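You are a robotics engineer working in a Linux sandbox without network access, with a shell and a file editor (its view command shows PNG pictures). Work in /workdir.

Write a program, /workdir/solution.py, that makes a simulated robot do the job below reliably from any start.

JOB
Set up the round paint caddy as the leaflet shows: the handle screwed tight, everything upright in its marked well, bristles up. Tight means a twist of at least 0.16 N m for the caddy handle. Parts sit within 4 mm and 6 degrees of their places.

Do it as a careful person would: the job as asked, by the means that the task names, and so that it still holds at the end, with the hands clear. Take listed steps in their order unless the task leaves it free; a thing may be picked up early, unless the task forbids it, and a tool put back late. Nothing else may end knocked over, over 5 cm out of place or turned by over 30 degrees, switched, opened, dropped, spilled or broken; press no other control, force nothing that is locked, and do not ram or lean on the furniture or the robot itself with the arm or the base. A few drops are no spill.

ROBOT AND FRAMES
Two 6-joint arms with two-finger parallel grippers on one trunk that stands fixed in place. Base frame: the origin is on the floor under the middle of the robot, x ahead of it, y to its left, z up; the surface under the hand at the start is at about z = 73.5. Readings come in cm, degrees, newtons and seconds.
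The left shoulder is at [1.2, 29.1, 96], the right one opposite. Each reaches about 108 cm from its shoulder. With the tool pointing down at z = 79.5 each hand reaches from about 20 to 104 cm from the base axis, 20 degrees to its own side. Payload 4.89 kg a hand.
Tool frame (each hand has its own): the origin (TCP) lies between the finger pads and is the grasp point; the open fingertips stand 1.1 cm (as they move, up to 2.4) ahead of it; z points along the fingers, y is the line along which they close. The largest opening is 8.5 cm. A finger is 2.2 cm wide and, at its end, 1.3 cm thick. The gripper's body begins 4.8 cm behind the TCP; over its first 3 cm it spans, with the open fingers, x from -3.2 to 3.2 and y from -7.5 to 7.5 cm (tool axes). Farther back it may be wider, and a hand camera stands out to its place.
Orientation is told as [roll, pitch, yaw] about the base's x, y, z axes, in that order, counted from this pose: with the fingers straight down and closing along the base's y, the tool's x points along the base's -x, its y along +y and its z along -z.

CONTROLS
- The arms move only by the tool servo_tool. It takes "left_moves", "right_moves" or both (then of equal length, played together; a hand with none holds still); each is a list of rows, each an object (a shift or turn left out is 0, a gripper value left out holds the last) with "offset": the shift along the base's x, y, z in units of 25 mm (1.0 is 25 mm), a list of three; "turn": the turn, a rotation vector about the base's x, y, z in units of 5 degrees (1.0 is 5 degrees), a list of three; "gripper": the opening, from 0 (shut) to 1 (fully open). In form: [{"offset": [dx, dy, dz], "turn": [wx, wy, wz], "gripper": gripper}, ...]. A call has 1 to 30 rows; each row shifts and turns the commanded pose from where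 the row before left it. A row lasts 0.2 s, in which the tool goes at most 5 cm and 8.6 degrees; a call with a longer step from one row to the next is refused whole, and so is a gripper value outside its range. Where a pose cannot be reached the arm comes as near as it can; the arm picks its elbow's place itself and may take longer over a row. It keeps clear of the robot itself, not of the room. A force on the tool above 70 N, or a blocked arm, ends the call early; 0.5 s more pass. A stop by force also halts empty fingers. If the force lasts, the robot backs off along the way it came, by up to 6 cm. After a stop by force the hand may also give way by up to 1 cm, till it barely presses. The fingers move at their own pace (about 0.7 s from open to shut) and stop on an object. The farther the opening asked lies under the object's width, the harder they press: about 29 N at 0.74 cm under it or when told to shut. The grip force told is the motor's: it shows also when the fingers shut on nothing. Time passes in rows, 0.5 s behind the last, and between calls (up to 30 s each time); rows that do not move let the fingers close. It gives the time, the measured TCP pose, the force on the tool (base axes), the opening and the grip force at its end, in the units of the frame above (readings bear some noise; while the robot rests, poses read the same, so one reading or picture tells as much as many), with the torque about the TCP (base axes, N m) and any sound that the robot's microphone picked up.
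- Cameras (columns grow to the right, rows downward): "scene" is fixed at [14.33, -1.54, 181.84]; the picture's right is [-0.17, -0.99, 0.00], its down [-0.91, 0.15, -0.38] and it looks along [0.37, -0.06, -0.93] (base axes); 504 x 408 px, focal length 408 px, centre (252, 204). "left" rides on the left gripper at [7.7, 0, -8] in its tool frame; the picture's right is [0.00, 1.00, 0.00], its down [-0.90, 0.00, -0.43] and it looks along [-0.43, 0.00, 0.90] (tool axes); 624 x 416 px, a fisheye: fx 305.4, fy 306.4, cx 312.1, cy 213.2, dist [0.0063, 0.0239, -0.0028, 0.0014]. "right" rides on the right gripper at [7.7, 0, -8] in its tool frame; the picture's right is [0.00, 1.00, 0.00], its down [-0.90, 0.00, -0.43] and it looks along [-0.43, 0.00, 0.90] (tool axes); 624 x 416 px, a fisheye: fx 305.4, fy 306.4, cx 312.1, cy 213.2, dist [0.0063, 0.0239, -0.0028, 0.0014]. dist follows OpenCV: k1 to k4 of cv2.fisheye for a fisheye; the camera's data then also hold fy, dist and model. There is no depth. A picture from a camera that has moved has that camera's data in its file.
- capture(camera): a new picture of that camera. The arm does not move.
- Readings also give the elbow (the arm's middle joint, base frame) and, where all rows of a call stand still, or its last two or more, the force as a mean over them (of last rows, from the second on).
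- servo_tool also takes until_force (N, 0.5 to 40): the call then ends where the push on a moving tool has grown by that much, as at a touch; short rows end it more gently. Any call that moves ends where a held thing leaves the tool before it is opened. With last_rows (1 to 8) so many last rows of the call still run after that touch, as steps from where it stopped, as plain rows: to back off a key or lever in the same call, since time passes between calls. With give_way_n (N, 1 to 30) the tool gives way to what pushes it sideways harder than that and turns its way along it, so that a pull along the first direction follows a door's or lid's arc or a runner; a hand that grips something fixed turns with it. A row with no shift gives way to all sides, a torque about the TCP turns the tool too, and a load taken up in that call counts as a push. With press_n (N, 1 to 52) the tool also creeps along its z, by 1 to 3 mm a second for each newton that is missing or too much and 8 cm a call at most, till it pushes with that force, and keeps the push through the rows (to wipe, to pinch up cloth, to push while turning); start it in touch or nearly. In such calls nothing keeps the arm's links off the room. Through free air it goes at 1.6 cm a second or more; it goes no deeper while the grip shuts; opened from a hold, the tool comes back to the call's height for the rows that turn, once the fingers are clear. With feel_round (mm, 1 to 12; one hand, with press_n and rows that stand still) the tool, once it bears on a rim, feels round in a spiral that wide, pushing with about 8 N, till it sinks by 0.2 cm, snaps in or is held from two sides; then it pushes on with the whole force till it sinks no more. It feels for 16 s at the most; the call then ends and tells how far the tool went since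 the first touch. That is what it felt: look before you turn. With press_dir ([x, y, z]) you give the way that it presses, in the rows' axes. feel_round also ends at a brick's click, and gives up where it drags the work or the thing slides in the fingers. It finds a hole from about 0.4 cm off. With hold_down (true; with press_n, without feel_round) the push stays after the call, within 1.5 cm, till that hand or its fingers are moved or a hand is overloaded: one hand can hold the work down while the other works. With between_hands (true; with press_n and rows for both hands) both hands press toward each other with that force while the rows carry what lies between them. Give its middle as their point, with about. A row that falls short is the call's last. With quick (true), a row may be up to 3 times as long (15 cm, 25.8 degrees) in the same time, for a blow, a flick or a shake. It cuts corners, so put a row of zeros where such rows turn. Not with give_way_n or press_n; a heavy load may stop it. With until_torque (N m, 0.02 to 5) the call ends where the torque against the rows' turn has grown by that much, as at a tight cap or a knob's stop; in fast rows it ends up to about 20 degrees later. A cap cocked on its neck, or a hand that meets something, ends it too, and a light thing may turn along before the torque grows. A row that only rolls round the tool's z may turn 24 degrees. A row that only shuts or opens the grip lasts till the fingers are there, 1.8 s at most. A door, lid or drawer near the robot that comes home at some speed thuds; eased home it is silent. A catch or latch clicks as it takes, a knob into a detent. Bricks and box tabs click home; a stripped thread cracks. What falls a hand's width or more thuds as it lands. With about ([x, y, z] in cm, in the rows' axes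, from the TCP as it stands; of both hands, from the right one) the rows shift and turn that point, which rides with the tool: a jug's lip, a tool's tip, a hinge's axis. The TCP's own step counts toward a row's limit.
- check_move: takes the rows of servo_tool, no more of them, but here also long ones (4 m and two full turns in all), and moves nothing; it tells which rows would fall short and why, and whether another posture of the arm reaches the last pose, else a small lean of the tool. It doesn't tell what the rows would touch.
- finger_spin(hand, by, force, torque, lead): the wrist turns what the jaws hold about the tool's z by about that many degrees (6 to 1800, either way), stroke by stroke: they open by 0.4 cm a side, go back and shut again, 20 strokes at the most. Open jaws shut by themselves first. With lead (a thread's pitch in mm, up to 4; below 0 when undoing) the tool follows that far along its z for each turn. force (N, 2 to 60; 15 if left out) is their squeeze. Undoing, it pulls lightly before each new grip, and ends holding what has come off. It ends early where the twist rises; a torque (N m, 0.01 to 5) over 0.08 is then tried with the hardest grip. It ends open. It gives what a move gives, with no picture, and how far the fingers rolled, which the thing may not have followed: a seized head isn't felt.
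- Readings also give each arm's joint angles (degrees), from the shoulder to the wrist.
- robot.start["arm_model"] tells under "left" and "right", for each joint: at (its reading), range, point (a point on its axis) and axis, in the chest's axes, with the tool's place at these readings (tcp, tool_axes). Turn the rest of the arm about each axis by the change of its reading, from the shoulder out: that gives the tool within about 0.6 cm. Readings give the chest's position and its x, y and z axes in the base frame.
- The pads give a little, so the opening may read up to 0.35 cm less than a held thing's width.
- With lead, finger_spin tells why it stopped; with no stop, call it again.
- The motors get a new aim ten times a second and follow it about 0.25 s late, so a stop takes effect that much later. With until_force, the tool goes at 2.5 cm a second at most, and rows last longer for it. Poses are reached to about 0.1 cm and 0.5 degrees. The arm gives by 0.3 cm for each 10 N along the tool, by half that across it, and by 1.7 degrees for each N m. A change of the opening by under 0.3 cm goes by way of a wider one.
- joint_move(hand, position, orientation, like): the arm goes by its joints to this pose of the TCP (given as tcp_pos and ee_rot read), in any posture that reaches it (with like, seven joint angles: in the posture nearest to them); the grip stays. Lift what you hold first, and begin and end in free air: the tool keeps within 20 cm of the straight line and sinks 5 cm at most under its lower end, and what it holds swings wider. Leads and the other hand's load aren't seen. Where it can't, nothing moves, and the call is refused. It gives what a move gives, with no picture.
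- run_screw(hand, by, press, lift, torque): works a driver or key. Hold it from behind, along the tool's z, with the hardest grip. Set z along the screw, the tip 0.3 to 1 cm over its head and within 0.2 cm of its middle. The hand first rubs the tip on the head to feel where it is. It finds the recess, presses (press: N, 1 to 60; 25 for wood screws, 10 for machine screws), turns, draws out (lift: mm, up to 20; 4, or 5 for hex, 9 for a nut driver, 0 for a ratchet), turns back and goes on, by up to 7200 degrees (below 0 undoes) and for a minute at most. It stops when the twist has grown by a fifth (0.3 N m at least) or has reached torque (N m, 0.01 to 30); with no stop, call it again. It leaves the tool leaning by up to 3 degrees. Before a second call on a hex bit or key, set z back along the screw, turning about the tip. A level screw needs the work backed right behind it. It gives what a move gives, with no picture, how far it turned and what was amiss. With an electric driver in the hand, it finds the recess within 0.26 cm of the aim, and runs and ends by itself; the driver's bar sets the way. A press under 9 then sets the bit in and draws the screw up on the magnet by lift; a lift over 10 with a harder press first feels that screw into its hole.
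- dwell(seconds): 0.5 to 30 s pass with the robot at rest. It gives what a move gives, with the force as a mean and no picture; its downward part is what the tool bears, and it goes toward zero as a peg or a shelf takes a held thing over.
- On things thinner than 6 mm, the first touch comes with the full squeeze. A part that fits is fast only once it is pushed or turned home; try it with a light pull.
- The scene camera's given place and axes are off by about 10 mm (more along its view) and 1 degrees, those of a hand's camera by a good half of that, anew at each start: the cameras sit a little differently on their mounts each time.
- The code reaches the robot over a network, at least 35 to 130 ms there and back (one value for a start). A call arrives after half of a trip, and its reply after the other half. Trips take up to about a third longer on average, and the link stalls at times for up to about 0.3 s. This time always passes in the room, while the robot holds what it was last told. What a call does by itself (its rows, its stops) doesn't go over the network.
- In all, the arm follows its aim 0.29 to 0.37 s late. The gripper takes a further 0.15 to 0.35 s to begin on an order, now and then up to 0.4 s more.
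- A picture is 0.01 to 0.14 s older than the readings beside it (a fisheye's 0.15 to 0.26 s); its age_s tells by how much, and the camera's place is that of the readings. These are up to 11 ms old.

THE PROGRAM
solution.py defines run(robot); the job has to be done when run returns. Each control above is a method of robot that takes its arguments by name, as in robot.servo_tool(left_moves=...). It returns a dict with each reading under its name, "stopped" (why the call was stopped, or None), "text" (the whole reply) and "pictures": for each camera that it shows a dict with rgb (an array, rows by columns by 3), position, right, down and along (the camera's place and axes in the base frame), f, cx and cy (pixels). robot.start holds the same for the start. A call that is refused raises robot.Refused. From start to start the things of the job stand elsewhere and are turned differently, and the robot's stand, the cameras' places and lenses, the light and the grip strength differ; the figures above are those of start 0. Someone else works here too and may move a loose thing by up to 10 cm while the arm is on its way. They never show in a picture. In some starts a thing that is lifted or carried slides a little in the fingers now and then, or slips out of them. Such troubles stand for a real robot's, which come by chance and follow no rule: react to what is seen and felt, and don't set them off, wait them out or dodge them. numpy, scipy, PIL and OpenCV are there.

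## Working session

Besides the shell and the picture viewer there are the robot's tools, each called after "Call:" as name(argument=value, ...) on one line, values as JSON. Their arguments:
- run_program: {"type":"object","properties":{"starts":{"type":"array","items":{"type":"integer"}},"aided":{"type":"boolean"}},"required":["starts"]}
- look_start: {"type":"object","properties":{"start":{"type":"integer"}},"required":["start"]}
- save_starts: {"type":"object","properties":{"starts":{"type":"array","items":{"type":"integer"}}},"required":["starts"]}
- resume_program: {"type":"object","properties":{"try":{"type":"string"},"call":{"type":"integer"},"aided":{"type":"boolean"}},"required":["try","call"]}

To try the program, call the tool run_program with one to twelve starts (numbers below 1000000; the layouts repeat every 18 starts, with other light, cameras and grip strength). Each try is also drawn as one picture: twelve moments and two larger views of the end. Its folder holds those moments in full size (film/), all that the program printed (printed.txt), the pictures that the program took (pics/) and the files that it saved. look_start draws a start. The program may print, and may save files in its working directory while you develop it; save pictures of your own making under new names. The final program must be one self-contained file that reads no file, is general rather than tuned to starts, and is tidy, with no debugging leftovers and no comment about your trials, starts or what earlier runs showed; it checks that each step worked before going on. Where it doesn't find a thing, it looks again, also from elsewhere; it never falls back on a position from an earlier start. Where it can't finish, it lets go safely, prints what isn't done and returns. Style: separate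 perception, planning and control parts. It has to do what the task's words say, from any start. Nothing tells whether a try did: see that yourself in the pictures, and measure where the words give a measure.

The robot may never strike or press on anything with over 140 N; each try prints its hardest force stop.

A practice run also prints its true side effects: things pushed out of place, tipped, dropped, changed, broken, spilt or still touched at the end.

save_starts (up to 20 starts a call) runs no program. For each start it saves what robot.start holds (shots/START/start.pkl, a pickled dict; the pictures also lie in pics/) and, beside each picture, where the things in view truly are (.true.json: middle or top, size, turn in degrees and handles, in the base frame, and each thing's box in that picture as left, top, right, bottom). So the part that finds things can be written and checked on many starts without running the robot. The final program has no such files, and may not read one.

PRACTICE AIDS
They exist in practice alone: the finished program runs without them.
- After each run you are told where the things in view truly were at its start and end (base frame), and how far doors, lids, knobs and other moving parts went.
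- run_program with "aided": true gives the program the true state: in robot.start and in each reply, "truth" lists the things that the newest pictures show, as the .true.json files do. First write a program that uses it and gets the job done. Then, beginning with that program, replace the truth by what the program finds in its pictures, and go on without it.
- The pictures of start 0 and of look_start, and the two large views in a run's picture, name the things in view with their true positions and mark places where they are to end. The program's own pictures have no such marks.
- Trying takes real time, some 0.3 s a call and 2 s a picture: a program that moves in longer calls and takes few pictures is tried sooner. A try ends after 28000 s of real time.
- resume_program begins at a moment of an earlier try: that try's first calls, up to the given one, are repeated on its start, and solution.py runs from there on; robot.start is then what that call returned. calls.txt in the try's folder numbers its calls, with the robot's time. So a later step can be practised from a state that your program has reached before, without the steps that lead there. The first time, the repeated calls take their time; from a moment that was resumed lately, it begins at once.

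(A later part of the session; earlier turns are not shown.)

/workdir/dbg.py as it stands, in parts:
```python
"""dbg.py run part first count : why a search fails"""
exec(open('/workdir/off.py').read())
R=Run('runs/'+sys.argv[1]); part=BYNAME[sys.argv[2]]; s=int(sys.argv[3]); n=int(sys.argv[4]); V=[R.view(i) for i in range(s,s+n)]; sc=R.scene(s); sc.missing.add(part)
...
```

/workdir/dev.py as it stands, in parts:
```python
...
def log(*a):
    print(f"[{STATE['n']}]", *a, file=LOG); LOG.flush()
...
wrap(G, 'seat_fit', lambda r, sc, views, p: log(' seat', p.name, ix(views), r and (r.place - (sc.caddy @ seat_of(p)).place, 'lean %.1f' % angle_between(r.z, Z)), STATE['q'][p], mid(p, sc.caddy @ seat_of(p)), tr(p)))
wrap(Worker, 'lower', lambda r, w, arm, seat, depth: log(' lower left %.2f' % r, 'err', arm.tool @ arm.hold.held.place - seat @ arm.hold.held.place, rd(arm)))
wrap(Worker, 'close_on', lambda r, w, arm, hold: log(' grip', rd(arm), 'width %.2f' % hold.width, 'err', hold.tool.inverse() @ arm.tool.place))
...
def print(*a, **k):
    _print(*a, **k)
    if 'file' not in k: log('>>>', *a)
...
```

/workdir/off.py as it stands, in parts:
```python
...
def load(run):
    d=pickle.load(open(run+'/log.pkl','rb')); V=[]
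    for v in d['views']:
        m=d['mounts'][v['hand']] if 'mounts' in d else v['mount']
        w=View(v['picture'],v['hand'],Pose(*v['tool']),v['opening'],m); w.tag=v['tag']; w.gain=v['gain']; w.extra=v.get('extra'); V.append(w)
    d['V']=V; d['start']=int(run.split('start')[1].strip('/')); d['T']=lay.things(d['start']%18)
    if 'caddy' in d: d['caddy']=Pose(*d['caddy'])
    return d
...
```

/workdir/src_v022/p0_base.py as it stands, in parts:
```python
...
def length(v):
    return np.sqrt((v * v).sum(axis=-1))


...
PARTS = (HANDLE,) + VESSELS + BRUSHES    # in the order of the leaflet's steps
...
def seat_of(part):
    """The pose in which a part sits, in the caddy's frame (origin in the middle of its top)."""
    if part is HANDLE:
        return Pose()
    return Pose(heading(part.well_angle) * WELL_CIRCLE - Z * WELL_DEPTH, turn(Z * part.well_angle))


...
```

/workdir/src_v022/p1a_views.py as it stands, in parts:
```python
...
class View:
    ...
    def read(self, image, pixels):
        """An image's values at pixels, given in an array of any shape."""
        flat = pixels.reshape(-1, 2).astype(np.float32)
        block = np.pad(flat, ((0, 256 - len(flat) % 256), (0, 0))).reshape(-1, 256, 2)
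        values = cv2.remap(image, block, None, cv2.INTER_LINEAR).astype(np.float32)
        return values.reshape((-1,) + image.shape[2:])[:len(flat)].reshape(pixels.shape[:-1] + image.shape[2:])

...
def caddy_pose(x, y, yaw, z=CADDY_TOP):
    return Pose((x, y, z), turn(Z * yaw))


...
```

Call:
run_program(starts=[185,186,188,190,191], aided=true)

```text
start 185: the program ran to its end; ended at 929 s after 435 calls; force stops 0; side effects: none; picture: runs/022_start185/film.png
truly, at the start (base frame, cm): round paint caddy middle [68.5, -1.0, 76.3], turned -90.0 degrees; sealed base coat jar middle [58.3, -23.1, 77.2], turned 4.0 degrees; sealed silver glitter bottle middle [60.5, 40.3, 79.3], turned 162.0 degrees; sealed gold glitter bottle middle [54.3, -40.5, 79.3], turned 7.0 degrees; sealed silver metallic bottle middle [56.0, -33.3, 78.6], turned 133.0 degrees; sealed gold metallic bottle middle [60.0, 29.7, 78.6], turned -43.0 degrees; sealed pearl metallic bottle middle [53.3, 23.8, 78.6], turned 112.0 degrees; sealed flake pot middle [61.8, 17.9, 76.8], turned 165.0 degrees; blue mixing beaker middle [68.5, 38.4, 76.3], turned 129.0 degrees; fine detail brush middle [83.9, -24.5, 75.1], turned 5.0 degrees; narrow chip brush middle [79.4, -24.8, 75.1], turned 5.0 degrees; wide chip brush middle [72.7, -25.4, 75.1], turned 5.0 degrees; caddy handle middle [80.1, -37.4, 79.1], turned -85.0 degrees; brass knob middle [58.0, -49.5, 74.4], turned 90.0 degrees; brass knob middle [65.0, -49.5, 74.4], turned 90.0 degrees; little moon picture middle [79.5, -51.5, 79.8], turned -90.0 degrees
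truly, at the end (base frame, cm): round paint caddy middle [68.5, -1.0, 76.3], turned -90.0 degrees; sealed base coat jar middle [69.9, 8.4, 78.4], turned 26.0 degrees; sealed silver glitter bottle middle [64.2, 7.3, 80.5], turned 176.0 degrees; sealed gold glitter bottle middle [60.4, 3.8, 80.5], turned 5.0 degrees; sealed silver metallic bottle middle [59.1, -1.0, 79.8], turned -136.0 degrees; sealed gold metallic bottle middle [60.4, -5.8, 79.8], turned -73.0 degrees; sealed pearl metallic bottle middle [64.1, -9.3, 79.8], turned 69.0 degrees; sealed flake pot middle [69.4, -10.4, 78.0], turned 140.0 degrees; blue mixing beaker middle [74.8, -7.9, 77.5], turned 110.0 degrees; fine detail brush middle [77.5, -3.6, 83.1], turned 79.0 degrees; narrow chip brush middle [77.7, 0.4, 83.1], turned -81.0 degrees; wide chip brush middle [75.3, 5.4, 83.1], turned -47.0 degrees; caddy handle middle [68.5, -1.0, 83.5], turned -76.0 degrees; brass knob middle [58.0, -49.5, 74.4], turned 90.0 degrees; easel mast middle [64.0, -55.5, 74.2], turned -90.0 degrees; brass knob middle [65.0, -49.5, 74.4], turned 90.0 degrees
The caddy is set up.

start 186: the program ran to its end; ended at 921 s after 447 calls; force stops 0; side effects: none; picture: runs/022_start186/film.png
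truly, at the start (base frame, cm): round paint caddy middle [61.1, 4.6, 76.3], turned -92.0 degrees; sealed base coat jar middle [60.6, -22.9, 77.2], turned -106.0 degrees; sealed silver glitter bottle middle [55.2, 31.4, 79.3], turned 147.0 degrees; sealed gold glitter bottle middle [57.8, -34.8, 79.3], turned -81.0 degrees; sealed silver metallic bottle middle [82.4, -2.9, 78.6], turned -132.0 degrees; sealed gold metallic bottle middle [65.2, 25.2, 78.6], turned -5.0 degrees; sealed pearl metallic bottle middle [63.2, 35.4, 78.6], turned -9.0 degrees; sealed flake pot middle [58.8, 23.7, 76.8], turned -116.0 degrees; blue mixing beaker middle [59.1, 43.6, 76.3], turned 2.0 degrees; fine detail brush middle [81.5, -22.7, 75.1], turned -3.0 degrees; narrow chip brush middle [77.0, -22.5, 75.1], turned -3.0 degrees; wide chip brush middle [70.2, -22.1, 75.1], turned -3.0 degrees; caddy handle middle [53.9, -13.2, 79.1], turned 16.0 degrees; leaflet middle [79.1, 41.8, 86.8], turned -89.0 degrees; brush rest middle [75.1, -21.3, 74.3], turned -93.0 degrees; brass knob middle [53.0, -44.5, 74.4], turned 90.0 degrees
truly, at the end (base frame, cm): round paint caddy middle [61.1, 4.6, 76.3], turned -92.0 degrees; sealed base coat jar middle [62.8, 13.9, 78.4], turned -71.0 degrees; sealed silver glitter bottle middle [57.0, 13.1, 80.5], turned 173.0 degrees; sealed gold glitter bottle middle [53.3, 9.8, 80.5], turned -54.0 degrees; sealed silver metallic bottle middle [51.6, 5.1, 79.8], turned -89.0 degrees; sealed gold metallic bottle middle [52.9, 0.1, 79.8], turned -38.0 degrees; sealed pearl metallic bottle middle [56.4, -3.5, 79.8], turned -10.0 degrees; sealed flake pot middle [61.6, -4.8, 78.0], turned -113.0 degrees; blue mixing beaker middle [67.2, -2.7, 77.5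], turned -3.0 degrees; fine detail brush middle [70.0, 1.9, 83.1], turned -125.0 degrees; narrow chip brush middle [70.4, 5.7, 83.1], turned -83.0 degrees; wide chip brush middle [68.2, 10.7, 83.1], turned -49.0 degrees; caddy handle middle [61.1, 4.6, 83.5], turned 39.0 degrees; brass knob middle [53.0, -44.5, 74.4], turned 90.0 degrees; easel mast middle [59.0, -50.5, 74.2], turned -90.0 degrees; easel mast middle [59.0, -55.5, 74.2], turned -90.0 degrees
The caddy is set up.

start 188: the program ran to its end; ended at 993 s after 514 calls; force stops 0; side effects: none; picture: runs/022_start188/film.png
truly, at the start (base frame, cm): round paint caddy middle [73.5, 9.0, 76.3], turned -90.0 degrees; sealed base coat jar middle [62.1, -10.6, 77.2], turned -122.0 degrees; sealed silver glitter bottle middle [68.7, 42.4, 79.3], turned -30.0 degrees; sealed gold glitter bottle middle [70.4, -27.8, 79.3], turned 147.0 degrees; sealed silver metallic bottle middle [60.9, -23.7, 78.6], turned 102.0 degrees; sealed gold metallic bottle middle [57.9, 29.4, 78.6], turned -5.0 degrees; sealed pearl metallic bottle middle [65.7, 48.6, 78.6], turned 72.0 degrees; sealed flake pot middle [71.1, 26.8, 76.8], turned 74.0 degrees; blue mixing beaker middle [65.4, 35.3, 76.3], turned 5.0 degrees; fine detail brush middle [89.8, -19.6, 75.1], turned 1.0 degrees; narrow chip brush middle [85.3, -19.6, 75.1], turned 1.0 degrees; wide chip brush middle [78.5, -19.7, 75.1], turned 1.0 degrees; caddy handle middle [71.0, -11.4, 79.1], turned 117.0 degrees; brass knob middle [63.0, -39.5, 74.4], turned 90.0 degrees; brass knob middle [70.0, -39.5, 74.4], turned 90.0 degrees; easel mast middle [69.0, -45.5, 74.2], turned -90.0 degrees
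truly, at the end (base frame, cm): round paint caddy middle [73.5, 9.0, 76.3], turned -90.0 degrees; sealed base coat jar middle [74.8, 18.4, 78.4], turned -137.0 degrees; sealed silver glitter bottle middle [69.1, 17.3, 80.5], turned 13.0 degrees; sealed gold glitter bottle middle [65.5, 13.9, 80.5], turned 177.0 degrees; sealed silver metallic bottle middle [64.1, 9.0, 79.8], turned -168.0 degrees; sealed gold metallic bottle middle [65.4, 4.3, 79.8], turned -34.0 degrees; sealed pearl metallic bottle middle [69.1, 0.8, 79.8], turned 60.0 degrees; sealed flake pot middle [74.3, -0.3, 78.0], turned 109.0 degrees; blue mixing beaker middle [79.8, 2.1, 77.5], turned -13.0 degrees; fine detail brush middle [82.6, 6.4, 83.1], turned -101.0 degrees; narrow chip brush middle [82.8, 10.4, 83.1], turned 100.0 degrees; wide chip brush middle [80.4, 15.4, 83.1], turned 133.0 degrees; caddy handle middle [73.5, 9.0, 83.5], turned 141.0 degrees; easel base middle [67.5, -64.0, 76.1], turned -90.0 degrees; brass knob middle [63.0, -39.5, 74.4], turned 90.0 degrees; easel mast middle [69.0, -50.5, 74.2], turned -90.0 degrees
Trying again: the base coat jar slipped out of the fingers.
The caddy is set up.

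start 190: the program ran to its end; ended at 906 s after 446 calls; force stops 0; side effects: none; picture: runs/022_start190/film.png
truly, at the start (base frame, cm): round paint caddy middle [65.6, 4.5, 76.3], turned 6.0 degrees; sealed base coat jar middle [49.2, -30.7, 77.2], turned 92.0 degrees; sealed silver glitter bottle middle [53.6, 48.9, 79.3], turned 103.0 degrees; sealed gold glitter bottle middle [56.4, -35.1, 79.3], turned 6.0 degrees; sealed silver metallic bottle middle [61.4, -24.8, 78.6], turned 109.0 degrees; sealed gold metallic bottle middle [49.2, 25.9, 78.6], turned 180.0 degrees; sealed pearl metallic bottle middle [56.1, 38.4, 78.6], turned -172.0 degrees; sealed flake pot middle [48.8, 40.9, 76.8], turned 155.0 degrees; blue mixing beaker middle [62.2, 31.7, 76.3], turned -102.0 degrees; fine detail brush middle [82.2, -20.1, 75.1], turned 4.0 degrees; narrow chip brush middle [77.7, -20.4, 75.1], turned 4.0 degrees; wide chip brush middle [70.9, -20.9, 75.1], turned 4.0 degrees; caddy handle middle [56.6, -14.2, 79.1], turned 54.0 degrees; little moon picture middle [74.5, -46.5, 79.8], turned -90.0 degrees; brass knob middle [60.0, -44.5, 74.4], turned 90.0 degrees; brass knob middle [53.0, -44.5, 74.4], turned 90.0 degrees
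truly, at the end (base frame, cm): round paint caddy middle [65.6, 4.6, 76.3], turned 6.0 degrees; sealed base coat jar middle [56.2, 5.0, 78.4], turned 120.0 degrees; sealed silver glitter bottle middle [57.8, -0.7, 80.5], turned 17.0 degrees; sealed gold glitter bottle middle [61.6, -3.9, 80.5], turned 26.0 degrees; sealed silver metallic bottle middle [66.5, -4.7, 79.8], turned 115.0 degrees; sealed gold metallic bottle middle [71.1, -3.0, 79.8], turned 171.0 degrees; sealed pearl metallic bottle middle [74.3, 1.1, 79.8], turned 105.0 degrees; sealed flake pot middle [74.9, 6.4, 78.0], turned 105.0 degrees; blue mixing beaker middle [71.9, 11.5, 77.5], turned -116.0 degrees; fine detail brush middle [67.4, 13.8, 83.1], turned -51.0 degrees; narrow chip brush middle [63.3, 13.7, 83.1], turned 15.0 degrees; wide chip brush middle [58.5, 10.8, 83.1], turned 49.0 degrees; caddy handle middle [65.6, 4.6, 83.5], turned 68.0 degrees; brass knob middle [53.0, -44.5, 74.4], turned 90.0 degrees; easel mast middle [59.0, -50.5, 74.2], turned -90.0 degrees; easel mast middle [59.0, -55.5, 74.2], turned -90.0 degrees
The caddy is set up.

start 191: the program ran to its end; ended at 1124 s after 587 calls; force stops 0; side effects: none; picture: runs/022_start191/film.png
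truly, at the start (base frame, cm): round paint caddy middle [63.3, 4.1, 76.3], turned -178.0 degrees; sealed base coat jar middle [55.3, -22.9, 77.2], turned 4.0 degrees; sealed silver glitter bottle middle [41.1, 28.3, 79.3], turned -45.0 degrees; sealed gold glitter bottle middle [49.2, -30.3, 79.3], turned 176.0 degrees; sealed silver metallic bottle middle [55.1, -13.6, 78.6], turned -94.0 degrees; sealed gold metallic bottle middle [46.8, 39.0, 78.6], turned -66.0 degrees; sealed pearl metallic bottle middle [44.2, 3.4, 78.6], turned 172.0 degrees; sealed flake pot middle [59.5, 23.5, 76.8], turned -25.0 degrees; blue mixing beaker middle [50.1, 26.7, 76.3], turned -141.0 degrees; fine detail brush middle [75.2, -19.8, 75.1], turned 3.0 degrees; narrow chip brush middle [70.7, -20.0, 75.1], turned 3.0 degrees; wide chip brush middle [64.0, -20.3, 75.1], turned 3.0 degrees; caddy handle middle [46.8, -13.6, 79.1], turned 86.0 degrees; little moon picture middle [69.5, -46.5, 79.8], turned -90.0 degrees; picture holder middle [69.5, -46.5, 75.0], turned -90.0 degrees; brass knob middle [55.0, -44.5, 74.4], turned 90.0 degrees
truly, at the end (base frame, cm): round paint caddy middle [63.3, 4.1, 76.3], turned -178.0 degrees; sealed base coat jar middle [72.7, 3.0, 78.4], turned 12.0 degrees; sealed silver glitter bottle middle [71.4, 8.8, 80.5], turned -165.0 degrees; sealed gold glitter bottle middle [68.0, 12.4, 80.5], turned -93.0 degrees; sealed silver metallic bottle middle [63.0, 13.5, 79.8], turned -45.0 degrees; sealed gold metallic bottle middle [58.2, 12.1, 79.8], turned -79.0 degrees; sealed pearl metallic bottle middle [54.9, 8.3, 79.8], turned -155.0 degrees; sealed flake pot middle [53.9, 3.1, 78.0], turned 172.0 degrees; blue mixing beaker middle [56.5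, -2.4, 77.5], turned -158.0 degrees; fine detail brush middle [60.9, -5.0, 83.1], turned -30.0 degrees; narrow chip brush middle [65.0, -5.1, 83.1], turned 10.0 degrees; wide chip brush middle [69.8, -2.7, 83.1], turned -136.0 degrees; caddy handle middle [63.3, 4.1, 83.5], turned 111.0 degrees; easel mast middle [54.0, -50.5, 74.2], turned -90.0 degrees; easel mast middle [54.0, -55.5, 74.2], turned -90.0 degrees; brass knob middle [48.0, -44.5, 74.4], turned 90.0 degrees
Trying again: the caddy handle slipped out of the fingers.
Trying again: the flake pot slipped out of the fingers.
Trying again: the gold glitter slipped out of the fingers.
The caddy is set up.
```

```bash
cd /workdir; ls runs/022_start191 runs/022_start191/film; for s in 185 186 188 190 191; do echo == $s; grep -E ">>>|STRAIGHT|SHOW|SLID|END|finger_spin|SHORT" runs/022_start$s/log.txt | cut -c1-230; done; tail -n 14 runs/022_start191/log.txt | cut -c1-220
```

```text
runs/022_start191:
calls.txt
film
film.png
log.pkl
log.txt
pics
printed.txt
solution.py

runs/022_start191/film:
00_0s.png
01_25s.png
02_54s.png
03_112s.png
04_143s.png
05_276s.png
06_346s.png
07_445s.png
08_551s.png
09_761s.png
10_945s.png
11_1124s.png
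== 185
[66]   stop finger_spin None [] r [68.49 -0.97 88.45] [   0.     0.1 -128.7] F[-0.9  1.2 -0.6] o5.21 {'fingers rolled': 1060.0}
[67]   stop finger_spin the twist at the wrist rose to the torque asked for [] r [68.49 -0.98 88.43] [-0.5  0.2 28.2] F[ 0.4  0.1 -0.3] o5.23 {'fingers rolled': 361.0}
[435] >>> The caddy is set up.
[435] END t 929.4 cpu 52
== 186
[66]   stop finger_spin None [] r [61.14  4.64 88.44] [   0.9   -0.4 -121.6] F[-0.2 -0.1 -0.2] o5.22 {'fingers rolled': 1050.0}
[67]   stop finger_spin the twist at the wrist rose to the torque asked for [] r [61.13  4.63 88.47] [-0.6 -0.1 30.2] F[0.5 0.7 0. ] o5.3 {'fingers rolled': 381.0}
[447] >>> The caddy is set up.
[447] END t 921.0 cpu 59
== 188
[66]   stop finger_spin None [] l [73.48  9.01 88.71] [   0.2    0.5 -165.9] F[0.3 0.1 0.3] o5.38 {'fingers rolled': 1050.0}
[67]   stop finger_spin the twist at the wrist rose to the torque asked for [] l [73.52  9.   88.72] [  0.7  -0.7 -12.6] F[ 0.5 -0.8  0.2] o5.38 {'fingers rolled': 382.0}
[125] >>> Trying again: the base coat jar slipped out of the fingers.
[158]   SLID
[488] STRAIGHTEN
[514] >>> The caddy is set up.
[514] END t 992.6 cpu 59
== 190
[62]   stop finger_spin None [] r [65.58  4.57 88.48] [   0.     0.1 -118.8] F[-0.2  0.5  0.1] o5.22 {'fingers rolled': 1040.0}
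[63]   stop finger_spin the twist at the wrist rose to the torque asked for [] r [65.57  4.54 88.36] [ 0.2 -0.5 22.2] F[-0.4  0.1 -0.2] o5.26 {'fingers rolled': 381.0}
[446] >>> The caddy is set up.
[446] END t 906.4 cpu 55
== 191
[54] >>> Trying again: the caddy handle slipped out of the fingers.
[95]   stop finger_spin None [] r [63.27  4.11 88.44] [   0.5    0.9 -118.4] F[ 0.4 -0.2 -0.2] o5.15 {'fingers rolled': 1050.0}
[96]   stop finger_spin the twist at the wrist rose to the torque asked for [] r [63.25  4.09 88.4 ] [-0.2 -1.4 37.2] F[-0.1 -0.5 -0.2] o5.15 {'fingers rolled': 381.0}
[137] >>> Trying again: the flake pot slipped out of the fingers.
[246] >>> Trying again: the gold glitter slipped out of the fingers.
[396]   SLID
[396] SHOW_LOAD
[454]   SLID
[587] >>> The caddy is set up.
[587] END t 1124.4 cpu 80
[571]  seat fine brush v116 (array([ 0.22, -0.05,  0.  ]), 'lean 0.0') sh 0.81 pr 0.88 [60.95 -4.97 83.1 ] TRUE [60.9, -5.0, 83.1] tilt 1 yaw -30.0
[586]  seat mixing beaker v117,118,119,120,121 (array([-0.05,  0.09, -0.21]), 'lean 0.0') sh 0.76 pr 0.95 [56.48 -2.34 77.5 ] TRUE [56.5, -2.4, 77.5] tilt 0 yaw -158.0
[586]  seat flake pot v117,118,119,120,121 (array([-0.03,  0.07,  0.08]), 'lean 0.0') sh 0.74 pr 1.00 [53.96  3.06 78.  ] TRUE [53.9, 3.1, 78.0] tilt 0 yaw 172.0
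[586]  seat base coat jar v117,118,119,120,121 (array([ 0.1 , -0.02,  0.05]), 'lean 0.0') sh 0.74 pr 0.99 [72.64  3.07 78.4 ] TRUE [72.7, 3.0, 78.4] tilt 0 yaw 12.0
[586]  seat gold glitter v117,118,119,120,121 (array([-0.01,  0.08, -0.01]), 'lean 0.0') sh 0.74 pr 0.91 [67.92 12.31 80.5 ] TRUE [68.0, 12.4, 80.5] tilt 0 yaw -93.0
[586]  seat silver glitter v117,118,119,120,121 (array([-0.09,  0.06,  0.03]), 'lean 0.0') sh 0.80 pr 0.90 [71.48  8.76 80.5 ] TRUE [71.4, 8.8, 80.5] tilt 0 yaw -165.0
[586]  seat pearl metallic v117,118,119,120,121 (array([ 0.06, -0.07,  0.05]), 'lean 0.0') sh 0.77 pr 1.00 [54.88  8.32 79.8 ] TRUE [54.9, 8.3, 79.8] tilt 0 yaw -155.0
[586]  seat gold metallic v117,118,119,120,121 (array([-0.06,  0.09,  0.07]), 'lean 0.0') sh 0.76 pr 1.00 [58.24 12.06 79.8 ] TRUE [58.2, 12.1, 79.8] tilt 0 yaw -79.0
[586]  seat silver metallic v117,118,119,120,121 (array([-0.07, -0.02,  0.1 ]), 'lean 0.0') sh 0.76 pr 1.00 [63.05 13.53 79.8 ] TRUE [63.0, 13.5, 79.8] tilt 0 yaw -45.0
[586]  seat wide brush v117,118,119,120,121 (array([-0.09, -0.01, -0.1 ]), 'lean 0.7') sh 0.65 pr 0.99 [69.89 -2.57 83.1 ] TRUE [69.8, -2.7, 83.1] tilt 0 yaw -136.0
[586]  seat narrow brush v117,118,119,120,121 (array([-0.05,  0.11,  0.01]), 'lean 0.4') sh 0.70 pr 0.99 [65.02 -5.11 83.1 ] TRUE [65.0, -5.1, 83.1] tilt 0 yaw 10.0
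[586]  seat fine brush v117,118,119,120,121 (array([-0.09,  0.03,  0.27]), 'lean 0.4') sh 0.80 pr 0.59 [60.95 -4.97 83.1 ] TRUE [60.9, -5.0, 83.1] tilt 1 yaw -30.0
[587] >>> The caddy is set up.
[587] END t 1124.4 cpu 80
```

View /workdir/runs/022_start191/film.png

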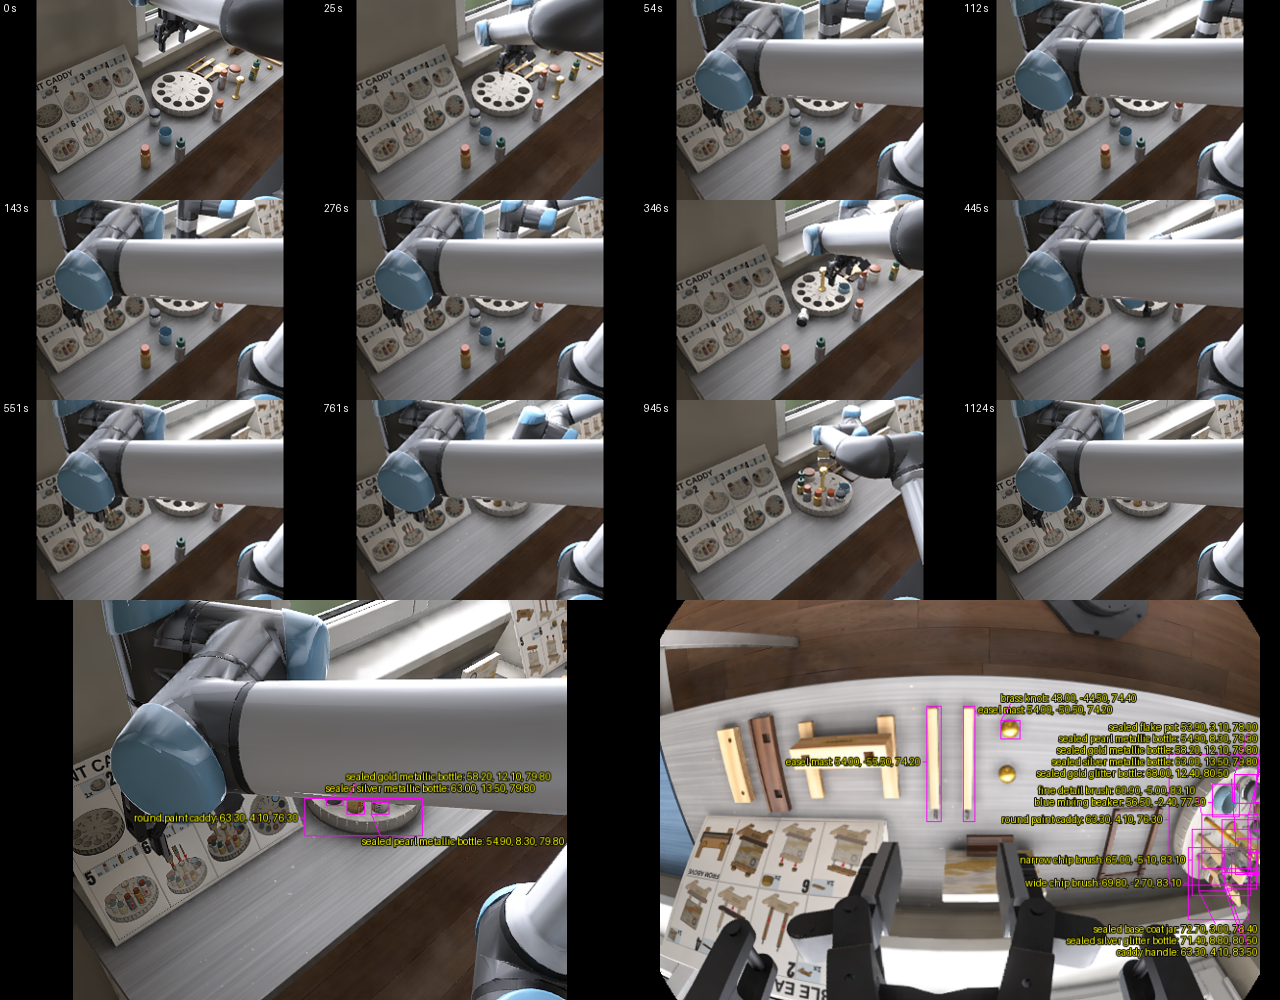

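```bash
cd /workdir && cat > chk.py <<'EOF'
"""chk.py runs...: end state of aided runs, from the last truths logged"""
exec(open('/workdir/off.py').read())
import re
for run in sys.argv[1:]:
    V=pickle.load(open(run+'/log.pkl','rb'))['views']; T={}
    for v in V:
        for t in v['truth'] or []: T[t['name']]=t
    L=open(run+'/log.txt').read(); ev=[re.sub(r'^\[\d+\] +(>>> )?','',l)[:70] for l in L.split('\n') if re.search('>>>|STRAIGHTEN|SHORT|Traceback|FIND_CADDY|LET_DOWN',l)]
    if not T: print(run,ev); continue
    c=T['round paint caddy']; caddy=caddy_pose(*c['centre'][:2],c['yaw']); out=[]
    for p in PARTS:
        t=next(t for k,t in T.items() if all(w in k for w in p.name.split()))
        e=np.array(t['centre'])-caddy@seat_of(p)@(Z*p.height/2); out.append((length(e),t['tilt'],p.name))
    print(run,'worst %.2f %s'%(max(out)[0],max(out)[2]),'tilt',max(o[1] for o in out),'slid',L.count('SLID'),'lowers',L.count('lower left'),re.findall(r'END t \S+',L),ev)
EOF
python3 chk.py runs/022_*
```

```text
runs/022_start185 worst 0.13 base coat jar tilt 0 slid 0 lowers 12 ['END t 929.4'] ['The caddy is set up.']
runs/022_start186 worst 0.21 fine brush tilt 2 slid 0 lowers 13 ['END t 921.0'] ['The caddy is set up.']
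runs/022_start188 worst 0.15 gold metallic tilt 0 slid 1 lowers 12 ['END t 992.6'] ['Trying again: the base coat jar slipped out of the fingers.', 'STRAIGHTEN', 'The caddy is set up.']
runs/022_start190 worst 0.18 gold metallic tilt 0 slid 0 lowers 12 ['END t 906.4'] ['The caddy is set up.']
runs/022_start191 worst 0.21 wide brush tilt 1 slid 2 lowers 15 ['END t 1124.4'] ['Trying again: the caddy handle slipped out of the fingers.', 'Trying again: the flake pot slipped out of the fingers.', 'Trying again: the gold glitter slipped out of the fingers.', 'The caddy is set up.']
```

Call:
run_program(starts=[192,193,194,196,197,184], aided=true)

```text
start 192: the program ran to its end; ended at 1161 s after 623 calls; force stops 0; side effects: none; picture: runs/023_start192/film.png
truly, at the start (base frame, cm): round paint caddy middle [66.1, 9.3, 76.3], turned 91.0 degrees; sealed base coat jar middle [52.1, -9.4, 77.2], turned -78.0 degrees; sealed silver glitter bottle middle [52.0, 38.5, 79.3], turned 71.0 degrees; sealed gold glitter bottle middle [64.1, -28.5, 79.3], turned 172.0 degrees; sealed silver metallic bottle middle [62.3, -10.5, 78.6], turned 57.0 degrees; sealed gold metallic bottle middle [48.9, 23.8, 78.6], turned 155.0 degrees; sealed pearl metallic bottle middle [55.6, 50.0, 78.6], turned -49.0 degrees; sealed flake pot middle [61.2, 43.2, 76.8], turned -161.0 degrees; blue mixing beaker middle [64.6, 33.9, 76.3], turned -19.0 degrees; fine detail brush middle [81.9, -16.7, 75.1], turned -3.0 degrees; narrow chip brush middle [77.4, -16.5, 75.1], turned -3.0 degrees; wide chip brush middle [70.6, -16.1, 75.1], turned -3.0 degrees; caddy handle middle [51.5, -19.1, 79.1], turned -65.0 degrees; brush rest middle [75.4, -15.3, 74.3], turned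 -93.0 degrees; little moon picture middle [74.5, -41.5, 79.8], turned -90.0 degrees; brass knob middle [60.0, -39.5, 74.4], turned 90.0 degrees
truly, at the end (base frame, cm): round paint caddy middle [66.1, 9.3, 76.3], turned 90.0 degrees; sealed base coat jar middle [64.8, -0.1, 78.4], turned -71.0 degrees; sealed silver glitter bottle middle [70.5, 1.1, 80.5], turned 92.0 degrees; sealed gold glitter bottle middle [74.2, 4.6, 80.5], turned -159.0 degrees; sealed silver metallic bottle middle [75.5, 9.4, 79.8], turned -2.0 degrees; sealed gold metallic bottle middle [74.2, 14.2, 79.8], turned 124.0 degrees; sealed pearl metallic bottle middle [70.5, 17.7, 79.8], turned -77.0 degrees; sealed flake pot middle [65.3, 18.8, 78.0], turned -171.0 degrees; blue mixing beaker middle [59.8, 16.2, 77.5], turned -36.0 degrees; fine detail brush middle [57.0, 12.2, 83.1], turned -134.0 degrees; narrow chip brush middle [56.9, 7.8, 83.1], turned -81.0 degrees; wide chip brush middle [59.3, 2.8, 83.1], turned 133.0 degrees; caddy handle middle [66.1, 9.3, 83.5], turned -28.0 degrees; easel mast middle [59.0, -50.5, 74.2], turned -90.0 degrees; easel base middle [57.5, -64.0, 76.1], turned -90.0 degrees; easel mast middle [59.0, -45.5, 74.2], turned -90.0 degrees
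Trying again: the silver glitter slipped out of the fingers.
Trying again: the wide brush slipped out of the fingers.
Not done: fine brush.

start 193: the program ran to its end; ended at 978 s after 474 calls; force stops 0; side effects: none; picture: runs/023_start193/film.png
truly, at the start (base frame, cm): round paint caddy middle [75.6, -4.8, 76.3], turned -93.0 degrees; sealed base coat jar middle [66.3, -24.9, 77.2], turned -173.0 degrees; sealed silver glitter bottle middle [57.9, 10.4, 79.3], turned 13.0 degrees; sealed gold glitter bottle middle [78.6, -47.0, 79.3], turned 128.0 degrees; sealed silver metallic bottle middle [68.8, -32.6, 78.6], turned 124.0 degrees; sealed gold metallic bottle middle [75.1, 31.8, 78.6], turned 95.0 degrees; sealed pearl metallic bottle middle [58.0, 19.1, 78.6], turned 5.0 degrees; sealed flake pot middle [63.9, 20.7, 76.8], turned 172.0 degrees; blue mixing beaker middle [71.7, 15.6, 76.3], turned -157.0 degrees; fine detail brush middle [88.7, -33.2, 75.1], turned 2.0 degrees; narrow chip brush middle [84.2, -33.4, 75.1], turned 2.0 degrees; wide chip brush middle [77.4, -33.7, 75.1], turned 2.0 degrees; caddy handle middle [61.7, -41.6, 79.1], turned 11.0 degrees; brass knob middle [63.0, -54.5, 74.4], turned 90.0 degrees; brass knob middle [70.0, -54.5, 74.4], turned 90.0 degrees; easel mast middle [69.0, -60.5, 74.2], turned -90.0 degrees
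truly, at the end (base frame, cm): round paint caddy middle [75.6, -4.8, 76.3], turned -93.0 degrees; sealed base coat jar middle [77.3, 4.5, 78.4], turned -139.0 degrees; sealed silver glitter bottle middle [71.6, 3.7, 80.5], turned 9.0 degrees; sealed gold glitter bottle middle [67.8, 0.4, 80.5], turned 169.0 degrees; sealed silver metallic bottle middle [66.2, -4.3, 79.8], turned -149.0 degrees; sealed gold metallic bottle middle [67.3, -9.2, 79.8], turned 63.0 degrees; sealed pearl metallic bottle middle [70.7, -13.0, 79.8], turned -27.0 degrees; sealed flake pot middle [75.9, -14.2, 78.0], turned 159.0 degrees; blue mixing beaker middle [81.5, -12.1, 77.5], turned -179.0 degrees; fine detail brush middle [84.4, -7.8, 83.1], turned 73.0 degrees; narrow chip brush middle [84.9, -3.8, 83.1], turned 96.0 degrees; wide chip brush middle [82.8, 1.2, 83.1], turned 130.0 degrees; caddy handle middle [75.6, -4.8, 83.5], turned 47.0 degrees; brass knob middle [63.0, -54.5, 74.4], turned 90.0 degrees; easel mast middle [69.0, -60.5, 74.2], turned -90.0 degrees; brass knob middle [70.0, -54.5, 74.4], turned 90.0 degrees
The caddy is set up.

start 194: the program ran to its end; ended at 993 s after 491 calls; force stops 0; side effects: none; picture: runs/023_start194/film.png
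truly, at the start (base frame, cm): round paint caddy middle [73.1, -0.7, 76.3], turned -92.0 degrees; sealed base coat jar middle [60.5, -19.3, 77.2], turned -94.0 degrees; sealed silver glitter bottle middle [63.5, 30.7, 79.3], turned 118.0 degrees; sealed gold glitter bottle middle [62.5, -37.0, 79.3], turned 5.0 degrees; sealed silver metallic bottle middle [66.3, -29.5, 78.6], turned -8.0 degrees; sealed gold metallic bottle middle [63.8, 46.0, 78.6], turned 150.0 degrees; sealed pearl metallic bottle middle [64.7, 20.0, 78.6], turned -94.0 degrees; sealed flake pot middle [74.7, 17.7, 76.8], turned -24.0 degrees; blue mixing beaker middle [72.5, 32.4, 76.3], turned -91.0 degrees; fine detail brush middle [91.8, -25.3, 75.1], turned 0.0 degrees; narrow chip brush middle [87.3, -25.3, 75.1], turned 0.0 degrees; wide chip brush middle [80.5, -25.2, 75.1], turned 0.0 degrees; caddy handle middle [70.0, -20.0, 79.1], turned 98.0 degrees; brass knob middle [63.0, -49.5, 74.4], turned 90.0 degrees; brass knob middle [70.0, -49.5, 74.4], turned 90.0 degrees; brush rest middle [85.3, -24.2, 74.3], turned -90.0 degrees
truly, at the end (base frame, cm): round paint caddy middle [73.0, -0.8, 76.3], turned -92.0 degrees; sealed base coat jar middle [74.8, 8.5, 78.4], turned -93.0 degrees; sealed silver glitter bottle middle [68.9, 7.7, 80.5], turned 143.0 degrees; sealed gold glitter bottle middle [65.1, 4.5, 80.5], turned 32.0 degrees; sealed silver metallic bottle middle [63.6, -0.3, 79.8], turned 80.0 degrees; sealed gold metallic bottle middle [64.9, -5.3, 79.8], turned 103.0 degrees; sealed pearl metallic bottle middle [68.3, -8.8, 79.8], turned -120.0 degrees; sealed flake pot middle [73.4, -10.1, 78.0], turned 9.0 degrees; blue mixing beaker middle [79.0, -8.0, 77.5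], turned -89.0 degrees; fine detail brush middle [81.9, -3.7, 83.1], turned 42.0 degrees; narrow chip brush middle [82.3, 0.4, 83.1], turned 97.0 degrees; wide chip brush middle [80.2, 5.5, 83.1], turned 131.0 degrees; caddy handle middle [73.0, -0.8, 83.5], turned 110.0 degrees; brass knob middle [63.0, -49.5, 74.4], turned 90.0 degrees; easel mast middle [69.0, -55.5, 74.2], turned -90.0 degrees; easel mast middle [69.0, -60.5, 74.2], turned -90.0 degrees
The caddy is set up.

start 196: the program ran to its end; ended at 1027 s after 514 calls; force stops 0; side effects: none; picture: runs/023_start196/film.png
truly, at the start (base frame, cm): round paint caddy middle [62.2, 3.8, 76.3], turned -92.0 degrees; sealed base coat jar middle [80.5, -1.7, 77.2], turned 93.0 degrees; sealed silver glitter bottle middle [60.9, 22.8, 79.3], turned -33.0 degrees; sealed gold glitter bottle middle [55.1, -24.4, 79.3], turned -176.0 degrees; sealed silver metallic bottle middle [58.8, -36.8, 78.6], turned -12.0 degrees; sealed gold metallic bottle middle [49.6, 21.7, 78.6], turned -85.0 degrees; sealed pearl metallic bottle middle [60.0, 29.3, 78.6], turned -122.0 degrees; sealed flake pot middle [61.8, 41.1, 76.8], turned 153.0 degrees; blue mixing beaker middle [53.5, 37.8, 76.3], turned 39.0 degrees; fine detail brush middle [74.7, -22.8, 75.1], turned -7.0 degrees; narrow chip brush middle [70.3, -22.3, 75.1], turned -7.0 degrees; wide chip brush middle [63.5, -21.5, 75.1], turned -7.0 degrees; caddy handle middle [55.1, -14.7, 79.1], turned -106.0 degrees; little moon picture middle [74.5, -46.5, 79.8], turned -90.0 degrees; picture holder middle [74.5, -46.5, 75.0], turned -90.0 degrees; brass knob middle [60.0, -44.5, 74.4], turned 90.0 degrees
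truly, at the end (base frame, cm): round paint caddy middle [62.2, 3.8, 76.3], turned -92.0 degrees; sealed base coat jar middle [63.8, 12.9, 78.4], turned 127.0 degrees; sealed silver glitter bottle middle [58.2, 12.2, 80.5], turned -67.0 degrees; sealed gold glitter bottle middle [54.4, 8.9, 80.5], turned -153.0 degrees; sealed silver metallic bottle middle [52.7, 4.1, 79.8], turned 91.0 degrees; sealed gold metallic bottle middle [53.9, -0.7, 79.8], turned -102.0 degrees; sealed pearl metallic bottle middle [57.4, -4.4, 79.8], turned -121.0 degrees; sealed flake pot middle [62.6, -5.7, 78.0], turned 138.0 degrees; blue mixing beaker middle [68.2, -3.5, 77.5], turned 12.0 degrees; fine detail brush middle [70.9, 1.0, 83.1], turned -94.0 degrees; narrow chip brush middle [71.5, 4.8, 83.1], turned 97.0 degrees; wide chip brush middle [69.4, 9.9, 83.1], turned 130.0 degrees; caddy handle middle [62.2, 3.8, 83.5], turned -82.0 degrees; brass knob middle [53.0, -44.5, 74.4], turned 90.0 degrees; easel mast middle [59.0, -50.5, 74.2], turned -90.0 degrees; easel mast middle [59.0, -55.5, 74.2], turned -90.0 degrees
Trying again: the fingers did not get hold of the wide brush.
The caddy is set up.

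start 197: the program ran to its end; ended at 1085 s after 533 calls; force stops 0; side effects: none; picture: runs/023_start197/film.png
truly, at the start (base frame, cm): round paint caddy middle [73.5, -11.0, 76.3], turned -90.0 degrees; sealed base coat jar middle [69.8, -35.3, 77.2], turned -69.0 degrees; sealed silver glitter bottle middle [71.4, 30.6, 79.3], turned 135.0 degrees; sealed gold glitter bottle middle [60.8, -34.8, 79.3], turned 90.0 degrees; sealed silver metallic bottle middle [60.0, -50.2, 78.6], turned 138.0 degrees; sealed gold metallic bottle middle [67.5, 7.3, 78.6], turned 127.0 degrees; sealed pearl metallic bottle middle [69.0, 22.7, 78.6], turned -91.0 degrees; sealed flake pot middle [72.9, 16.1, 76.8], turned 15.0 degrees; blue mixing beaker middle [64.0, 16.0, 76.3], turned -160.0 degrees; fine detail brush middle [91.2, -38.0, 75.1], turned -16.0 degrees; narrow chip brush middle [86.9, -36.8, 75.1], turned -16.0 degrees; wide chip brush middle [80.4, -34.9, 75.1], turned -16.0 degrees; caddy handle middle [68.4, -49.4, 79.1], turned -105.0 degrees; leaflet middle [87.9, 26.3, 86.8], turned -90.0 degrees; brass knob middle [63.0, -59.5, 74.4], turned 90.0 degrees; brass knob middle [70.0, -59.5, 74.4], turned 90.0 degrees
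truly, at the end (base frame, cm): round paint caddy middle [73.4, -11.1, 76.3], turned -91.0 degrees; sealed base coat jar middle [74.7, -1.9, 78.4], turned -17.0 degrees; sealed silver glitter bottle middle [69.1, -2.7, 80.5], turned 147.0 degrees; sealed gold glitter bottle middle [65.4, -6.1, 80.5], turned 104.0 degrees; sealed silver metallic bottle middle [64.0, -11.0, 79.8], turned -101.0 degrees; sealed gold metallic bottle middle [65.3, -15.8, 79.8], turned 112.0 degrees; sealed pearl metallic bottle middle [68.8, -19.4, 79.8], turned -119.0 degrees; sealed flake pot middle [74.0, -20.4, 78.0], turned -71.0 degrees; blue mixing beaker middle [79.6, -18.2, 77.5], turned 167.0 degrees; fine detail brush middle [82.3, -13.7, 83.1], turned 71.0 degrees; narrow chip brush middle [82.6, -9.8, 83.1], turned 98.0 degrees; wide chip brush middle [80.3, -4.7, 83.1], turned 132.0 degrees; caddy handle middle [73.4, -11.1, 83.5], turned -66.0 degrees; brass knob middle [63.0, -59.5, 74.4], turned 90.0 degrees; brass knob middle [70.0, -59.5, 74.4], turned 90.0 degrees; easel mast middle [69.0, -65.5, 74.2], turned -90.0 degrees
Trying again: the fingers did not get hold of the narrow brush.
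The caddy is set up.

start 184: the program ran to its end; ended at 1034 s after 541 calls; force stops 0; side effects: none; picture: runs/023_start184/film.png
truly, at the start (base frame, cm): round paint caddy middle [82.1, -8.8, 76.3], turned -90.0 degrees; sealed base coat jar middle [68.2, -32.6, 77.2], turned -75.0 degrees; sealed silver glitter bottle middle [75.9, 8.8, 79.3], turned 50.0 degrees; sealed gold glitter bottle middle [65.1, -49.5, 79.3], turned -100.0 degrees; sealed silver metallic bottle middle [66.9, -41.7, 78.6], turned -12.0 degrees; sealed gold metallic bottle middle [76.7, 28.2, 78.6], turned 88.0 degrees; sealed pearl metallic bottle middle [78.1, 19.3, 78.6], turned -156.0 degrees; sealed flake pot middle [69.4, 29.0, 76.8], turned -94.0 degrees; blue mixing beaker middle [68.8, 16.0, 76.3], turned 98.0 degrees; fine detail brush middle [95.2, -41.4, 75.1], turned -17.0 degrees; narrow chip brush middle [90.9, -40.0, 75.1], turned -17.0 degrees; wide chip brush middle [84.4, -38.0, 75.1], turned -17.0 degrees; caddy handle middle [75.5, -30.0, 79.1], turned -82.0 degrees; brass knob middle [68.0, -59.5, 74.4], turned 90.0 degrees; brass knob middle [75.0, -59.5, 74.4], turned 90.0 degrees; easel mast middle [74.0, -65.5, 74.2], turned -90.0 degrees
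truly, at the end (base frame, cm): round paint caddy middle [82.1, -8.8, 76.3], turned -90.0 degrees; sealed base coat jar middle [83.3, 0.6, 78.4], turned -8.0 degrees; sealed silver glitter bottle middle [77.7, -0.5, 80.5], turned 93.0 degrees; sealed gold glitter bottle middle [74.1, -4.0, 80.5], turned -41.0 degrees; sealed silver metallic bottle middle [72.6, -8.8, 79.8], turned 93.0 degrees; sealed gold metallic bottle middle [73.9, -13.7, 79.8], turned 59.0 degrees; sealed pearl metallic bottle middle [77.6, -17.1, 79.8], turned -169.0 degrees; sealed flake pot middle [83.0, -18.3, 78.0], turned -119.0 degrees; blue mixing beaker middle [88.4, -15.8, 77.5], turned 81.0 degrees; fine detail brush middle [91.1, -11.4, 83.1], turned 72.0 degrees; narrow chip brush middle [91.3, -7.4, 83.1], turned 99.0 degrees; wide chip brush middle [89.0, -2.4, 83.1], turned 133.0 degrees; caddy handle middle [82.1, -8.8, 83.5], turned -60.0 degrees; brass knob middle [68.0, -59.5, 74.4], turned 90.0 degrees; brass knob middle [75.0, -59.5, 74.4], turned 90.0 degrees; easel mast middle [74.0, -65.5, 74.2], turned -90.0 degrees
The caddy is set up.
```

```bash
cd /workdir; python3 chk.py runs/023_*; grep -n -A200 "PLAN fine" runs/023_start192/log.txt | grep -v -E "seat (mix|flake|base|gold|silver|pearl|wide|narrow)" | cut -c1-240
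```

```text
runs/023_start184 worst 0.16 flake pot tilt 0 slid 0 lowers 16 ['END t 1033.5'] ['The caddy is set up.']
runs/023_start192 worst 0.32 fine brush tilt 2 slid 1 lowers 14 ['END t 1161.2'] ['Trying again: the silver glitter slipped out of the fingers.', 'Trying again: the wide brush slipped out of the fingers.', 'Not done: fine brush.']
runs/023_start193 worst 0.15 pearl metallic tilt 0 slid 1 lowers 13 ['END t 977.5'] ['The caddy is set up.']
runs/023_start194 worst 0.18 gold glitter tilt 0 slid 3 lowers 12 ['END t 993.2'] ['The caddy is set up.']
runs/023_start196 worst 0.26 fine brush tilt 2 slid 2 lowers 12 ['END t 1027.0'] ['Trying again: the fingers did not get hold of the wide brush.', 'The caddy is set up.']
runs/023_start197 worst 0.19 base coat jar tilt 0 slid 0 lowers 15 ['END t 1084.7'] ['Trying again: the fingers did not get hold of the narrow brush.', 'The caddy is set up.']
92:[426] PLAN fine brush  right lean 90 cost 5.9  t 822.9 cpu 60 mem 311 18:35
93-[430]  recheck v88 missing [] [ 81.92 -16.79  75.1 ] moved [ 0.06 -0.1   0.  ] q 0.87 TRUE [81.9, -16.7, 75.1] tilt 90 yaw -3.0
94-[440]  grip r [ 81.16 -14.39  76.74] [ 32.    0.1 -92.3] F[ 0.1 -0.6  0. ] o0.76 width 0.80 err [-0.04  0.13  0.05]
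95-[443] PASS_OVER
96-[450]   held v91,90 LOCATE foot [6.09 0.   1.7 ] d [ 0.06  0.   -0.17] swing 0.5 share 0.55 mid [ 55.6  -18.02  87.72] [ 55.71 -18.    87.74] TRUE [55.7, -18.1, 87.6] tilt 55 yaw -116.0
97-[456]  grip l [ 52.38 -16.27  90.39] [ 50.6 -43.2 -97.3] F[-2.  -0.3  0.2] o0.78 width 0.80 err [-0.11 -0.03 -0.07]
98-[462]   held v93,92 LOCATE foot [ 2.14  0.   12.87] d [-0.14  0.    0.09] swing -0.4 share 0.54 mid [ 55.71 -17.99  87.73] [ 55.76 -18.09  87.75] TRUE [55.8, -18.0, 87.7] tilt 55 yaw -117.0
99-[471]   stop servo_tool stopped in row 8 (left hand): the force on the tool changed by as much [] l [57.14 11.86 90.91] [  0.3  -8.9 -88.6] F[-1.2 -0.4  0.4] o0.78 
100-[471]  lower left 3.16 err [0.15 0.11 3.16] l [57.14 11.86 90.91] [  0.3  -8.9 -88.6] F[-1.2 -0.4  0.4] o0.78
101-[479]   stop servo_tool stopped in row 9 (left hand): the force on the tool changed by as much [] l [57.05 11.78 90.91] [  0.4  -9.3 -89.1] F[ 0.2 -0.6  0.5] o0.78 
102-[479]  lower left 3.16 err [ 0.08 -0.08  3.16] l [57.05 11.78 90.91] [  0.4  -9.3 -89.1] F[ 0.2 -0.6  0.5] o0.78
103-[480] SHOW_LOAD
104-[486]   held v97,96 LOCATE foot [ 2.54  0.   12.59] d [ 0.39  0.   -0.28] swing 1.9 share 0.73 mid [54.41 29.44 96.53] [54.26 29.44 96.74] TRUE [54.2, 29.5, 96.6] tilt 2 yaw -45.0
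105-[493]   stop servo_tool stopped in row 25 (left hand): the force on the tool changed by as muc [] l [57.2  11.75 87.74] [ -0.3 -11.3 -88.5] F[0.7 0.  0.1] o0.78 
106-[493]  lower left 0.20 err [-0.03 -0.03  0.2 ] l [57.2  11.75 87.74] [ -0.3 -11.3 -88.5] F[0.7 0.  0.1] o0.78
107-[499]  seat fine brush v100 (array([-0.03,  0.3 ,  0.  ]), 'lean 0.0') sh 0.63 pr 0.66 [57.02 11.88 83.1 ] TRUE [57.0, 12.2, 83.1] tilt 2 yaw -134.0
118-[514]  seat fine brush v101,102,103,104,105 None sh 0.76 pr 0.35 [57.02 11.88 83.1 ] TRUE [57.0, 12.2, 83.1] tilt 2 yaw -134.0
119-[526]  seat fine brush v106,107,108,109 (array([ 0.15, -0.11,  0.25]), 'lean 2.6') sh 0.68 pr 0.80 [57.02 11.88 83.1 ] TRUE [57.0, 12.2, 83.1] tilt 2 yaw -134.0
130-[541]  seat fine brush v110,111,112,113,114 None sh 0.74 pr 0.33 [57.02 11.88 83.1 ] TRUE [57.0, 12.2, 83.1] tilt 2 yaw -134.0
131-[553]  seat fine brush v115,116,117,118 (array([ 0.14, -0.11,  0.24]), 'lean 2.7') sh 0.67 pr 0.80 [57.02 11.88 83.1 ] TRUE [57.0, 12.2, 83.1] tilt 2 yaw -134.0
142-[568]  seat fine brush v119,120,121,122,123 None sh 0.78 pr 0.33 [57.02 11.88 83.1 ] TRUE [57.0, 12.2, 83.1] tilt 2 yaw -134.0
143-[580]  seat fine brush v124,125,126,127 (array([ 0.12, -0.12,  0.23]), 'lean 2.6') sh 0.68 pr 0.82 [57.02 11.88 83.1 ] TRUE [57.0, 12.2, 83.1] tilt 2 yaw -134.0
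154-[595]  seat fine brush v128,129,130,131,132 None sh 0.77 pr 0.34 [57.02 11.88 83.1 ] TRUE [57.0, 12.2, 83.1] tilt 2 yaw -134.0
155-[607]  seat fine brush v133,134,135,136 (array([ 0.07, -0.09,  0.26]), 'lean 2.5') sh 0.65 pr 0.84 [57.02 11.88 83.1 ] TRUE [57.0, 12.2, 83.1] tilt 2 yaw -134.0
166-[622]  seat fine brush v137,138,139,140,141 None sh 0.76 pr 0.38 [57.02 11.88 83.1 ] TRUE [57.0, 12.2, 83.1] tilt 2 yaw -134.0
167-[623] >>> Not done: fine brush.
168-[623] END t 1161.2 cpu 80
```

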